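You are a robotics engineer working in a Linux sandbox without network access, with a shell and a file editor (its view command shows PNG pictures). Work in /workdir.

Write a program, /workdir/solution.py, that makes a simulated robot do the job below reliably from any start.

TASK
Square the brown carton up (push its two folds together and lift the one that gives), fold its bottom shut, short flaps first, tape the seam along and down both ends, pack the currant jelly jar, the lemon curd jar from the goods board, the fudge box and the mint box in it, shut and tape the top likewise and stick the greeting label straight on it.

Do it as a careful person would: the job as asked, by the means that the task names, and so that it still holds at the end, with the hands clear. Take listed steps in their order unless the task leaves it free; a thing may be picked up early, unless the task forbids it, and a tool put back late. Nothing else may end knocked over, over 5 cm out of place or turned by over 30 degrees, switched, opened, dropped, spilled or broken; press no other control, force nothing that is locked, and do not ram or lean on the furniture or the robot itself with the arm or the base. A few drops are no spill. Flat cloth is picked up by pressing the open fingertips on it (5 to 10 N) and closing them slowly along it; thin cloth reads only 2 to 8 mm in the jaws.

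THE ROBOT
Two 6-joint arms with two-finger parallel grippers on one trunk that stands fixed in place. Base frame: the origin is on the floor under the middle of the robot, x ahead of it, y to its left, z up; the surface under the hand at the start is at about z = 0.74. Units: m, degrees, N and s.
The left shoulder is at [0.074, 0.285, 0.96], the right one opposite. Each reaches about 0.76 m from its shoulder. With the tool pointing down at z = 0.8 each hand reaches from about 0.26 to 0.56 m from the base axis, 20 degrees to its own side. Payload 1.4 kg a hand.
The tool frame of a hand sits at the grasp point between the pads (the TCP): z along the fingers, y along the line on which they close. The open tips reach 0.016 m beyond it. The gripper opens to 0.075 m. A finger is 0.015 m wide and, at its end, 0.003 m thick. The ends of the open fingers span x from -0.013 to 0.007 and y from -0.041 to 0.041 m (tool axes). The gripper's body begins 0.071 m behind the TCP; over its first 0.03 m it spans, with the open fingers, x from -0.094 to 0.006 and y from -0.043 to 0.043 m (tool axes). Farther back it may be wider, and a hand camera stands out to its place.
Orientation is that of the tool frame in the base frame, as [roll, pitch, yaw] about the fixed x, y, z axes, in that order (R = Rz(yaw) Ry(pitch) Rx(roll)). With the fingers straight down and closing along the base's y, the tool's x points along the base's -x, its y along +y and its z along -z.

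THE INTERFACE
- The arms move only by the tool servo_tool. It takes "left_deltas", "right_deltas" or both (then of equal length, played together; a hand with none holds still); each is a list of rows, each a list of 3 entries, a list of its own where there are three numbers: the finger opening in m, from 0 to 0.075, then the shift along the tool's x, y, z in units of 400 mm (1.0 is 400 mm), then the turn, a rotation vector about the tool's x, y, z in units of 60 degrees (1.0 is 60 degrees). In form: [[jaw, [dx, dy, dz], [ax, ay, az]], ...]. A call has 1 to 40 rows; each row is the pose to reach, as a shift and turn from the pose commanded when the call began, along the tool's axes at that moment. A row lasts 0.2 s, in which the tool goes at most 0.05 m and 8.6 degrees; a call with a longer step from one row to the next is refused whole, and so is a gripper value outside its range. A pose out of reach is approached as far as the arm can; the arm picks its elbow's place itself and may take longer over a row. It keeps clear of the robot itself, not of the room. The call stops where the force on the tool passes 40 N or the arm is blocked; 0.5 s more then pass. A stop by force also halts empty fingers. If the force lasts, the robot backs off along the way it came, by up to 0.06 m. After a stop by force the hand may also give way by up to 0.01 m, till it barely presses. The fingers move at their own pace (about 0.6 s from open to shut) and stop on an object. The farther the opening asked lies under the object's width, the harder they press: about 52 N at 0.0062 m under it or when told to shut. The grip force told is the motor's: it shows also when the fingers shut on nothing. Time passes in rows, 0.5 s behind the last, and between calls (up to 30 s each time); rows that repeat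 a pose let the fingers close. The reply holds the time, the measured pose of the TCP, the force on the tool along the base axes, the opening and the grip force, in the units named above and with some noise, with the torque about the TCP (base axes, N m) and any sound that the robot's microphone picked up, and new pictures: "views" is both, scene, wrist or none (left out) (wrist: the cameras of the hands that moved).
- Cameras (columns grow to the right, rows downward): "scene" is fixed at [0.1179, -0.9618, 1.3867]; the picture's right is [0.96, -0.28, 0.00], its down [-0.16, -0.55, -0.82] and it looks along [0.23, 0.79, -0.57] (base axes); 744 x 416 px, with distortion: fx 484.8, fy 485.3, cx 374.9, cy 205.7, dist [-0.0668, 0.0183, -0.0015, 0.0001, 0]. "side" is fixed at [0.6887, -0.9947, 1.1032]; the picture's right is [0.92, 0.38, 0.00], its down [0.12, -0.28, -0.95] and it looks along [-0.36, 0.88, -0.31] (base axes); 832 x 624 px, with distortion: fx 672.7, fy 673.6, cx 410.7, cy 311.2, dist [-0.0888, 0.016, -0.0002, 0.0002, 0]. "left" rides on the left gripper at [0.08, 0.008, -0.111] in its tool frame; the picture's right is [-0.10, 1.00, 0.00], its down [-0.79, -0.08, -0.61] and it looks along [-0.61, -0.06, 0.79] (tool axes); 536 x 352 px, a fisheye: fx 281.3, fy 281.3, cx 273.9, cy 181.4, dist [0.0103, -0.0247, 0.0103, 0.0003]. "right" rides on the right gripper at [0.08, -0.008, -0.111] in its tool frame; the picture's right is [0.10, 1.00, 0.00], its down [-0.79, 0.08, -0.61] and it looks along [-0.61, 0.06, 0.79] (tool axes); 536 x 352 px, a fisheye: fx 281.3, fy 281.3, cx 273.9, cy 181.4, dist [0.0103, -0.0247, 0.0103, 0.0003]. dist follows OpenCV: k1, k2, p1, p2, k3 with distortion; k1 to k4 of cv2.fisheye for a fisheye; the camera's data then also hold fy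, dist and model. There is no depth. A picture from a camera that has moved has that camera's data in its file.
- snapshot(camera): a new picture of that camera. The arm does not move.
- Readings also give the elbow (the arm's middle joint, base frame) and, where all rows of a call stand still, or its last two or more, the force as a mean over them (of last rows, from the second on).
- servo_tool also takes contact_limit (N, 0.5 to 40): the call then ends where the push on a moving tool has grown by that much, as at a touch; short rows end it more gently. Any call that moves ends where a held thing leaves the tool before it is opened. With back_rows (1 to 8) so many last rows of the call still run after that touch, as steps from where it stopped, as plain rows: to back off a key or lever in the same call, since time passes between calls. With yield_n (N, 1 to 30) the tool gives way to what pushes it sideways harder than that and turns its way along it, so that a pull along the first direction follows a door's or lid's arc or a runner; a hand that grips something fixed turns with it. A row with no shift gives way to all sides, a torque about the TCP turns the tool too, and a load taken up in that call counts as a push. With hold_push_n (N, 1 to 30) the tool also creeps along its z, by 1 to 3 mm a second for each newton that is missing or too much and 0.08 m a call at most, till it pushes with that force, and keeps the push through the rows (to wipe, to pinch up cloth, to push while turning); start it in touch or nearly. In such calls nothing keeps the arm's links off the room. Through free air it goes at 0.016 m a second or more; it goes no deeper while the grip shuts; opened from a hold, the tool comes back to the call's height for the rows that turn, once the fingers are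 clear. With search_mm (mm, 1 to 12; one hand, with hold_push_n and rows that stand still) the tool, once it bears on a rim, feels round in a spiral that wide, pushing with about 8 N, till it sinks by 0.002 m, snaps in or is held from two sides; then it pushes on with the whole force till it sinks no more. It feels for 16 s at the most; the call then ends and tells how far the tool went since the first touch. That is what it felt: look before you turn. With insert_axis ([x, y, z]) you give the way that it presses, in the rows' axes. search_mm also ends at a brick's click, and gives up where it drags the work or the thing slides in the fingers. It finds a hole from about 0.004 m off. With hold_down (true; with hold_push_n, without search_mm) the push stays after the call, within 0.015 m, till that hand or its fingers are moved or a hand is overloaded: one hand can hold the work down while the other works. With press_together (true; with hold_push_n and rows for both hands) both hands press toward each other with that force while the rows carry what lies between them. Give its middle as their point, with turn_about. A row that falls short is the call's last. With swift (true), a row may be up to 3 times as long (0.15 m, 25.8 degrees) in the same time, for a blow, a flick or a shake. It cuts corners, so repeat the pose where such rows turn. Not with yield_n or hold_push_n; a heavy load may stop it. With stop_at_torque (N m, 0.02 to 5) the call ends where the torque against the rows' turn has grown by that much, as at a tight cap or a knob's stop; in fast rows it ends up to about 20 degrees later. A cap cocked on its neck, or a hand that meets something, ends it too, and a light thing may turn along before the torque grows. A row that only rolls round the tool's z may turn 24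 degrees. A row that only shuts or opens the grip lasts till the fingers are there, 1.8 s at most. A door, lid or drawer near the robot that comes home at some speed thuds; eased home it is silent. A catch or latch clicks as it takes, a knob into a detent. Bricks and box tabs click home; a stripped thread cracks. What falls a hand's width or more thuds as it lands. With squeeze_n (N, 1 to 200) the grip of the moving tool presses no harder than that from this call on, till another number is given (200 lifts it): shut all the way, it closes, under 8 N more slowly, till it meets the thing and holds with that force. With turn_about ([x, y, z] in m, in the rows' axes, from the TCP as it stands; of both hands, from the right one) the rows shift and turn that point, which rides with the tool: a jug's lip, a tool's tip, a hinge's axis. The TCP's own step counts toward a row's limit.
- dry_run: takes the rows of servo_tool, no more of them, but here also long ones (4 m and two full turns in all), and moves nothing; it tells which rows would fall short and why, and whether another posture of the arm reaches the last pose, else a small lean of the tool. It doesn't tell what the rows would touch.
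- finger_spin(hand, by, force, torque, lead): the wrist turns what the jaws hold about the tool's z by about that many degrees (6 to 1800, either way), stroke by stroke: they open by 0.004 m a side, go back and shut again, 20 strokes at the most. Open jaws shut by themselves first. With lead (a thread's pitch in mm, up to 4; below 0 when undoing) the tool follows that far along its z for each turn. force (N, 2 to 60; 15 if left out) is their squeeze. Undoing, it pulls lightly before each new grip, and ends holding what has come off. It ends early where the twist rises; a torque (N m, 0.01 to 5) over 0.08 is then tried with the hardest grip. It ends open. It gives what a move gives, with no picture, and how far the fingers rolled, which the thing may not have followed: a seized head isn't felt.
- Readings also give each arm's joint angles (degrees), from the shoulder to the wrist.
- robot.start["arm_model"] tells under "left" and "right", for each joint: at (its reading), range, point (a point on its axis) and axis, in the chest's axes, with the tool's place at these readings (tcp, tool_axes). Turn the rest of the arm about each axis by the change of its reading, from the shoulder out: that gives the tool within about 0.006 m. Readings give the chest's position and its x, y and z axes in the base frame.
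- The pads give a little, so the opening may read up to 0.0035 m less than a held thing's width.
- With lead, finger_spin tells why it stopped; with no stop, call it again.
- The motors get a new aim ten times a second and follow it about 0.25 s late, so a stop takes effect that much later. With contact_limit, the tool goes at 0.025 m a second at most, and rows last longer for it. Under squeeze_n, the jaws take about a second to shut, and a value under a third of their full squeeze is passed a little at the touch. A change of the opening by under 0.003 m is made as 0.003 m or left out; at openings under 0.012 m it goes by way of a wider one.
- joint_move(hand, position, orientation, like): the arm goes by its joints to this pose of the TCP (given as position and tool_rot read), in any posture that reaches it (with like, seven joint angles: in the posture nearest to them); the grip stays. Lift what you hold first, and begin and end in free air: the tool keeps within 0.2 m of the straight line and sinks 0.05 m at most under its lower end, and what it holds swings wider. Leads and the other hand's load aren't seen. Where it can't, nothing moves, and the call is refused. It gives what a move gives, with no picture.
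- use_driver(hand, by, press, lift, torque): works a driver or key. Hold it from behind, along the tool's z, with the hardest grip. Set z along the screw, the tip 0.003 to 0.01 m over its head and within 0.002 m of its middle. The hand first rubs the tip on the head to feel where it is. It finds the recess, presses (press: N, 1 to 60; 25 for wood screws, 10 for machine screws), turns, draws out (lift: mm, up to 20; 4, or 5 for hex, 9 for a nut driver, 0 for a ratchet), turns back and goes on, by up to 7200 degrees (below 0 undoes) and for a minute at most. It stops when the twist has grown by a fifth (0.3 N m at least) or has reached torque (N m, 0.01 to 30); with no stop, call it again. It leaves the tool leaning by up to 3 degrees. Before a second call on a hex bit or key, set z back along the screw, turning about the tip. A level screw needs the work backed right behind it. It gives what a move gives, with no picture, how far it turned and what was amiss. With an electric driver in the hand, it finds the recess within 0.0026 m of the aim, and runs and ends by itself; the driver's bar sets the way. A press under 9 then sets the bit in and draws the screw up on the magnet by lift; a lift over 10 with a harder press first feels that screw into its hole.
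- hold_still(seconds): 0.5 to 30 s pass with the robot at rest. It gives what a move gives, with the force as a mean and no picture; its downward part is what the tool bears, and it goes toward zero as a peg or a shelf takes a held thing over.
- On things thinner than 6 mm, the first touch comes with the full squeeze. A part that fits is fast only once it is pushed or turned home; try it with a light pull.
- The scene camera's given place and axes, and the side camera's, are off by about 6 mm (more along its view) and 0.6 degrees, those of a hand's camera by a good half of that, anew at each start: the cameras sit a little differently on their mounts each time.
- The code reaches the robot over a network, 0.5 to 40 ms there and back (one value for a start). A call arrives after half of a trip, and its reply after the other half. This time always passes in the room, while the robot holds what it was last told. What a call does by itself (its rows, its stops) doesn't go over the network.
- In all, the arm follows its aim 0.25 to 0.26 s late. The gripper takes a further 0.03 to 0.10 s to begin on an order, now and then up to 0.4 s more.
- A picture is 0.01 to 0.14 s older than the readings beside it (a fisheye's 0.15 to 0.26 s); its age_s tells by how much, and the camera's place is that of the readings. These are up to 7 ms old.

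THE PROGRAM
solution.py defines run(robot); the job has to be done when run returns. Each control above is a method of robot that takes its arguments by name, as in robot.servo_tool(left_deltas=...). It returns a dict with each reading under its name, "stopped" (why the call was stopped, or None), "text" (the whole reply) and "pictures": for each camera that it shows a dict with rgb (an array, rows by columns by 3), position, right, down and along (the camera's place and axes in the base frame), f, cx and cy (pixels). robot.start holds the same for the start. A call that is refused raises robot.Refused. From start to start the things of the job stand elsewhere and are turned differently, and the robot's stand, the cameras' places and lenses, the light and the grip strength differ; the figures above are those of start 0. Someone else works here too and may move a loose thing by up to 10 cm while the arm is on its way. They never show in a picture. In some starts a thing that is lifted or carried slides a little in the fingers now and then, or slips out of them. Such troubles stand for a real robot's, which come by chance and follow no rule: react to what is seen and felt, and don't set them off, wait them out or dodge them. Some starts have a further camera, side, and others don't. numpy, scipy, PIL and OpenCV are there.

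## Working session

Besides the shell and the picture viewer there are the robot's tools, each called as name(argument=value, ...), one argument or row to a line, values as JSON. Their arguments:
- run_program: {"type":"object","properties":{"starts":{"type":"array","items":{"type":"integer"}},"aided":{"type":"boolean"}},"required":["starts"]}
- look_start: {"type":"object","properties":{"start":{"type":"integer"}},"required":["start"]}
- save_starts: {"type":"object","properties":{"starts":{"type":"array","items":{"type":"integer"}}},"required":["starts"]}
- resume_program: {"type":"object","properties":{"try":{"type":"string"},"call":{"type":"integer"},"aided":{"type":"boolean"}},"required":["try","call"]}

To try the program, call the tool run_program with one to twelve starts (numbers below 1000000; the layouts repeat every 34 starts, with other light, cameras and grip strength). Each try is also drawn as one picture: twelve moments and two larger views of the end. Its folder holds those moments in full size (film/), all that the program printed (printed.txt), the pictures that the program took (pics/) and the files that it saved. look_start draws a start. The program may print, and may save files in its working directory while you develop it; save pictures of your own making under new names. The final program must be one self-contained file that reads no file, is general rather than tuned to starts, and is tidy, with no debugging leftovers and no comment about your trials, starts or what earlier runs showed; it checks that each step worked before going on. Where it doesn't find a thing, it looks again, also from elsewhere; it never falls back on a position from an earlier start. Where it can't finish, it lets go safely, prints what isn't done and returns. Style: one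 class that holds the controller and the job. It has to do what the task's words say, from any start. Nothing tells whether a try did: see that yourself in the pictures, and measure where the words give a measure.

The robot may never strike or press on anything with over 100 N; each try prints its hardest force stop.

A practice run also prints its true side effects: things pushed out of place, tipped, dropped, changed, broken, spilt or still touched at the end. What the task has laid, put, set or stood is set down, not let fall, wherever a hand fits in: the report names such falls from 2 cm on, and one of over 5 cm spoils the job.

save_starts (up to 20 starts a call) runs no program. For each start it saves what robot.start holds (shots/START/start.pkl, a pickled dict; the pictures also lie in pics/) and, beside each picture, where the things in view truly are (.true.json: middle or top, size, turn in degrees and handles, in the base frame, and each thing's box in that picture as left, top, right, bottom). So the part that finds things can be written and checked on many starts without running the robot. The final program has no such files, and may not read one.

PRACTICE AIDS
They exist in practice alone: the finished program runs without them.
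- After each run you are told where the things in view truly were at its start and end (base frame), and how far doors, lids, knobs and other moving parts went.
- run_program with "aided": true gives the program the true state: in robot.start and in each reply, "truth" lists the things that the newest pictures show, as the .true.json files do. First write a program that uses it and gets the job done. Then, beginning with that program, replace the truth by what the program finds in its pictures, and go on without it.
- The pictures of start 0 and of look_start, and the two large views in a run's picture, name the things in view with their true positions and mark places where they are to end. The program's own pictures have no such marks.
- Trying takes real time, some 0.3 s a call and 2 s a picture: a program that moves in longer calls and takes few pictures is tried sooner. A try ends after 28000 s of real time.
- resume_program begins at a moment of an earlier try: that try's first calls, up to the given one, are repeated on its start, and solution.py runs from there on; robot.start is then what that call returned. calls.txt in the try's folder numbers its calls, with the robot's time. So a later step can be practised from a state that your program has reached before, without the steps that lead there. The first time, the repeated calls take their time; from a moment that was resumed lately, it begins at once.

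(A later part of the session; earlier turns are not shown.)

```bash
cd /workdir; cat solution.py; wc -l src/*.py; cat dev/trial.py; cat src/90_run.py; ls runs | tail -5
```

```text
import sys;sys.path.insert(0,'/workdir/dev')
from trial import *
def run(robot):
    trial(robot,{27:'076/s4'} if robot.start['time']>0 else None)
   240 src/00_head.py
   218 src/10_kin.py
   169 src/20_move.py
    92 src/30_cam.py
   159 src/40_cal.py
   146 src/50_fit.py
   135 src/55_scene.py
   102 src/60_see.py
   147 src/70_square.py
   136 src/72_carry.py
   146 src/74_fold.py
   188 src/76_tape.py
    73 src/78_turn.py
    98 src/80_pack.py
    60 src/82_label.py
    21 src/90_run.py
     3 src/99_tail.py
  2133 total
"runs the job's steps with checkpoints and compares what is seen with the truth"
import sys;sys.path.insert(0,'/workdir/dev')
from exp import *
from paper import true_frame,TN
import time,traceback
def fmt(v,k=1):return '['+' '.join(f'{x:.0f}' for x in np.ravel(v)*k)+']'
T0=time.time()
class Trial(X):
    last_fit=0;verbose=();seen={}
    def say(s,*a,quiet=False):
        a=(f"[{s.robot.n}] {s.reply['time']:.0f}s"+(f" real {time.time()-T0:.0f} cpu {time.process_time():.0f}" if a[0]=='CK' else ''),*a)
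        print(*a,file=open('log.txt','a'))
        if not quiet:print(*a)
    def snap(s,n):
        v=super().snap(n);s.seen={**s.seen,**s.robot.truth};return v
    def true_carton(s):
        t=s.seen;a=[t[k]['now'] if 'back' not in k else 180-t[k]['now'] for k in t if k.endswith('wall')];sh=90-a[0] if a else s.shear
        A,B,bends=[],[],{}
        for k in HINGE:
            n='brown carton'+('' if k=='front' else f' {k} wall')
            if n in t:A.append(s.wall(k,sh)[0][:3,3]);B.append(t[n]['centre'])
            for e in ENDS:
                f=t.get(f'brown carton {k} {e} flap')
                if f:F=s.flap(e,k,f['now'],sh);A+=[F[:3,3],place(F,[0,0,.038])];B+=[f['pivot'],f['centre']];bends[e,k]=f['now']
        if len(A)<4:return None
        A,B=np.array(A),np.array(B);R=Rotation.align_vectors(B-B.mean(0),A-A.mean(0))[0].as_matrix();F=pose(B.mean(0)-R@A.mean(0),R)
        if F[:3,0]@s.at['carton'][:3,0]<0:F=F@pose(matrix=spin(2,180));bends={(e,OPPOSITE[k]):v for (e,k),v in bends.items()}
        return F,sh,bends
    def compare(s,tag,F=None):
        T=s.true_carton();F=s.at['carton'] if F is None else F
        if T is None:return s.say(tag,'no truth')
        s.say(tag,fmt(F[:3,3],1e3),round(heading(F[:3,0])),'err',fmt((F-T[0])[:3,3],1e3),fmt(np.degrees(rotvec(F[:3,:3]@T[0][:3,:3].T))),f'shear {s.shear:.0f}/{T[1]:.0f} fit {s.last_fit:.2f}',
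              ' '.join(f'{e[0]}{k[0]}{s.bends[e,k]:.0f}/{v:.0f}' for (e,k),v in T[2].items() if (abs(v)>4 or s.bends[e,k]) and not (e=='bottom' and s.at['carton'][2,2]>-.5 and v>85)))
    def inspect(s,expected,*a,**k):
        s.seen={};k0=getattr(s,'looks',0);V=[];snap=s.snap
        s.snap=lambda n:V.append(snap(n)) or V[-1]
        before=dict(shear=s.shear,bends=dict(s.bends),obstacles=dict(s.obstacles))
        try:return super().inspect(expected,*a,**k)
        finally:
            del s.snap;s.compare(f'inspect({len(V)})')
            for v in V:v.fields={}
            pickle.dump(dict(V=V,expected=expected,a=a,k=k,before=before,truth=s.true_carton(),got=s.at['carton']),open(f'look{s.robot.n}.pkl','wb'))
    def locate(s,name,hand):
        s.seen={};F=super().locate(name,hand);s.check(name);return F
    def check(s,name):
        if TN.get(name,name) in s.seen:
            T=true_frame(s.seen,name);F=s.at[name];s.say('found',name,fmt(F[:2,3],1e3),'err',fmt((F-T)[:2,3],1e3),round(wrap(heading(F[:3,0])-heading(T[:3,0]),SHAPES[name][2] or 1)))
    def look_around(s):
        s.seen=dict(s.robot.truth);super().look_around();s.compare('flat')
        pickle.dump(dict(edge=s.edge,leaflet=s.obstacles.get('leaflet'),at=s.at,T=s.seen),open('room.pkl','wb'))
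    def play(s,paths,**k):
        heard=len(s.sounds);r=super().play(paths,**k);f=sys._getframe(1)
        while f.f_code.co_name in('line','lean','grip','play'):f=f.f_back
        while f.f_code.co_name in('sweep','go','roll','dab','bear','stamp','<genexpr>') :f=f.f_back
        s.say(f'{f.f_code.co_name}:{f.f_lineno}',*[f"{h[0]}{fmt(s.point(h,s.bearing[h]),1e3)} e{fmt(s.miss(h),1e3)} o{np.linalg.norm((s.sent[h]-s.read_pose(h))[:3,3])*1e3:.0f}/{np.degrees(np.linalg.norm(rotvec(s.sent[h][:3,:3]@s.read_pose(h)[:3,:3].T))):.0f} r{np.degrees(np.linalg.norm(rotvec(s.tool(h)[:3,:3]@s.aimed(h)[:3,:3].T))):.0f} w{s.width(h)*1e3:.1f}" for h in paths],*s.sounds[heard:],'' if r else 'STOP '+str(s.reply['stopped']),quiet=r and f.f_code.co_name not in s.verbose)
        return r
    def ck(s,name):
        d={k:v for k,v in s.__dict__.items() if k not in('robot','verbose')};d['n']=s.robot.n;d['truth']=s.robot.truth
        pickle.dump(d,open(name+'.pkl','wb'));s.say('CK',name,quiet=True)
def trial(robot,ck=None,stop=99,verbose=(),cls=Trial):
    me=os.getcwd().split('_start')[-1]
    if isinstance(ck,dict):ck=ck[int(me)];ck=f"{ck.split('/')[0]}_start{me}/{ck.split('/')[1]}"
    import shutil;shutil.copy('/workdir/dev/packer.py','packer_copy.txt');b=cls(robot,ck);b.verbose=verbose
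    for k,(name,step) in list(enumerate(b.steps()))[int(ck.split('/s')[-1])+1 if ck else 0:stop+1]:
        try:step()
        except Exception as e:
            b.say('FAILED',name,repr(e),[f'{f.name}:{f.lineno}' for f in traceback.extract_tb(e.__traceback__)[1:]]);b.ck('failed');break
        b.ck(f's{k}')
    return b

    # ------------------------------------------------------------------ the job

    def look_around(self):
        views = self.survey()
        points = self.calibrate(views)
        self.take_stock([view for view in views if view.name in HANDS], points)

    def steps(self):
        return [("looking over the table", self.look_around),
                ("squaring the carton", self.square),
                ("standing it bottom up", lambda: self.bring("bottom")),
                ("folding its bottom", lambda: self.fold("bottom")),
                ("taping its bottom", lambda: self.tape("bottom")),
                ("turning it over", self.turn_over),
                *((f"packing the {name}", lambda name=name: self.pack(name)) for name in GOODS),
                ("folding its top", lambda: self.fold("top")),
                ("taping its top", lambda: self.tape("top")),
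                ("sticking the label on", self.stick_label),
                ("putting the tape gun back", lambda: self.move_gun(self.gun_home)),
                ("taking the hands clear", lambda: self.rest(*HANDS))]
073_start27
074_start1
075_start27
076_start27
077_start27
```

resume_program(
  try="076_start27",
  call=219,
  aided=true,
)

```text
start 27: the program ran to its end; ended at 883 s after 141 calls; force stops 0; side effects: visit mints is still touched; picture: runs/078_start27/film.png
truly, at the start (base frame, m): brown carton middle [0.479, -0.176, 0.742], turned -99.0 degrees; currant jelly jar middle [0.366, 0.055, 0.784], turned 92.0 degrees; brown carton inside top [0.435, -0.169, 0.818], turned -99.0 degrees; lemon curd jar middle [0.364, 0.145, 0.784], turned 92.0 degrees; fudge box middle [0.461, 0.058, 0.769], turned 92.0 degrees; mint box middle [0.459, 0.148, 0.769], turned 92.0 degrees; greeting label middle [0.61, 0.105, 0.815], turned -98.0 degrees; brown carton front bottom flap middle [0.391, -0.163, 0.742], turned to 0.0 degrees (shut 90.0, open 0.0); brown carton left bottom flap middle [0.399, -0.133, 0.748], turned to 0.0 degrees (shut 90.0, open 0.0); brown carton back bottom flap middle [0.368, -0.311, 0.751], turned to 0.0 degrees (shut 90.0, open 0.0); brown carton left wall middle [0.483, -0.146, 0.748], turned to 2.0 degrees (shut 90.0, open 0.0); brown carton right bottom flap middle [0.368, -0.341, 0.744], turned to -0.0 degrees (shut 90.0, open 0.0); brown carton back wall middle [0.456, -0.324, 0.751], turned to 178.0 degrees (shut 90.0, open 0.0); brown carton right wall middle [0.452, -0.354, 0.744], turned to 2.0 degrees (shut 90.0, open 0.0); brown carton left top flap middle [0.567, -0.159, 0.748], turned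 to 0.0 degrees (shut 90.0, open 0.0); brown carton front top flap middle [0.567, -0.189, 0.742], turned to 0.0 degrees (shut 90.0, open 0.0)
truly, at the end (base frame, m): brown carton middle [0.379, -0.242, 0.792], turned 125.0 degrees; currant jelly jar middle [0.51, -0.227, 0.783], turned 45.0 degrees; brown carton inside top [0.442, -0.197, 0.748], turned 125.0 degrees; lemon curd jar middle [0.453, -0.266, 0.792], turned -149.0 degrees; fudge box middle [0.44, -0.131, 0.768], turned 33.0 degrees; mint box middle [0.404, -0.201, 0.955], turned 34.0 degrees; greeting label middle [0.61, 0.105, 0.815], turned -98.0 degrees; brown carton front top flap middle [0.378, -0.242, 0.881], turned to -1.4 degrees (shut 90.0, open 0.0); brown carton right top flap middle [0.379, -0.108, 0.877], turned to -1.0 degrees (shut 90.0, open 0.0); brown carton back top flap middle [0.504, -0.151, 0.881], turned to -1.4 degrees (shut 90.0, open 0.0); brown carton left top flap middle [0.502, -0.284, 0.877], turned to 0.0 degrees (shut 90.0, open 0.0); brown carton right wall middle [0.38, -0.109, 0.792], turned to 88.9 degrees (shut 90.0, open 0.0); brown carton back wall middle [0.503, -0.151, 0.792], turned to 91.1 degrees (shut 90.0, open 0.0); brown carton left wall middle [0.502, -0.284, 0.792], turned to 88.9 degrees (shut 90.0, open 0.0); brown carton front bottom flap middle [0.41, -0.22, 0.742], turned to 90.1 degrees (shut 90.0, open 0.0); brown carton right bottom flap middle [0.402, -0.14, 0.745], turned to 89.8 degrees (shut 90.0, open 0.0)
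truly, parts that move: brown carton front bottom flap turns from 90 (shut) to 0 (open) degrees: 0 at the start, 0 to 90.3 on the way, 90.1 at the end; brown carton left bottom flap turns from 90 (shut) to 0 (open) degrees: 0 at the start, 0 to 90 on the way, 89.7 at the end; brown carton back bottom flap turns from 90 (shut) to 0 (open) degrees: 0 at the start, 0 to 90.1 on the way, 90 at the end; brown carton left wall turns from 90 (shut) to 0 (open) degrees: 2 at the start, 2 to 88.9 on the way, 88.9 at the end; brown carton right bottom flap turns from 90 (shut) to 0 (open) degrees: -0 at the start, -0 to 90 on the way, 89.8 at the end; brown carton back wall turns from 90 (shut) to 0 (open) degrees: 178 at the start, 91.1 to 178 on the way, 91.1 at the end; brown carton right wall turns from 90 (shut) to 0 (open) degrees: 2 at the start, 2 to 88.9 on the way, 88.9 at the end; brown carton left top flap turns from 90 (shut) to 0 (open) degrees: 0 at the start, 0 to 0 on the way, 0 at the end
[233] 585s inspect(2) [434 -193 867] 110 err [-6 -0 1] [0 -0 0] shear 2/1 fit 0.51 bl90/90 br90/90 bf90/90 bb90/90
[248] 613s inspect(2) [465 -182 818] 110 err [-5 -1 -0] [0 0 -0] shear 2/1 fit 0.47 
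[264] 649s inspect(2) [498 -170 793] 107 err [-7 -1 0] [-0 0 0] shear 2/1 fit 0.60 
[278] 683s inspect(2) [437 -197 793] 125 err [-5 -2 0] [-0 0 0] shear 2/1 fit 0.56 
[296] 726s inspect(2) [437 -194 793] 124 err [-5 1 1] [-0 -0 -1] shear 2/1 fit 0.49 
[316] 780s inspect(2) [436 -194 793] 124 err [-6 2 0] [0 -0 -1] shear 2/1 fit 0.63 
[336] 828s inspect(2) [436 -194 793] 124 err [-7 1 1] [-0 -0 -1] shear 2/1 fit 0.56 
[360] 883s FAILED packing the mint box Unfinished('the mint box does not go down into the carton') ['<lambda>:2125', 'pack:2035']
```

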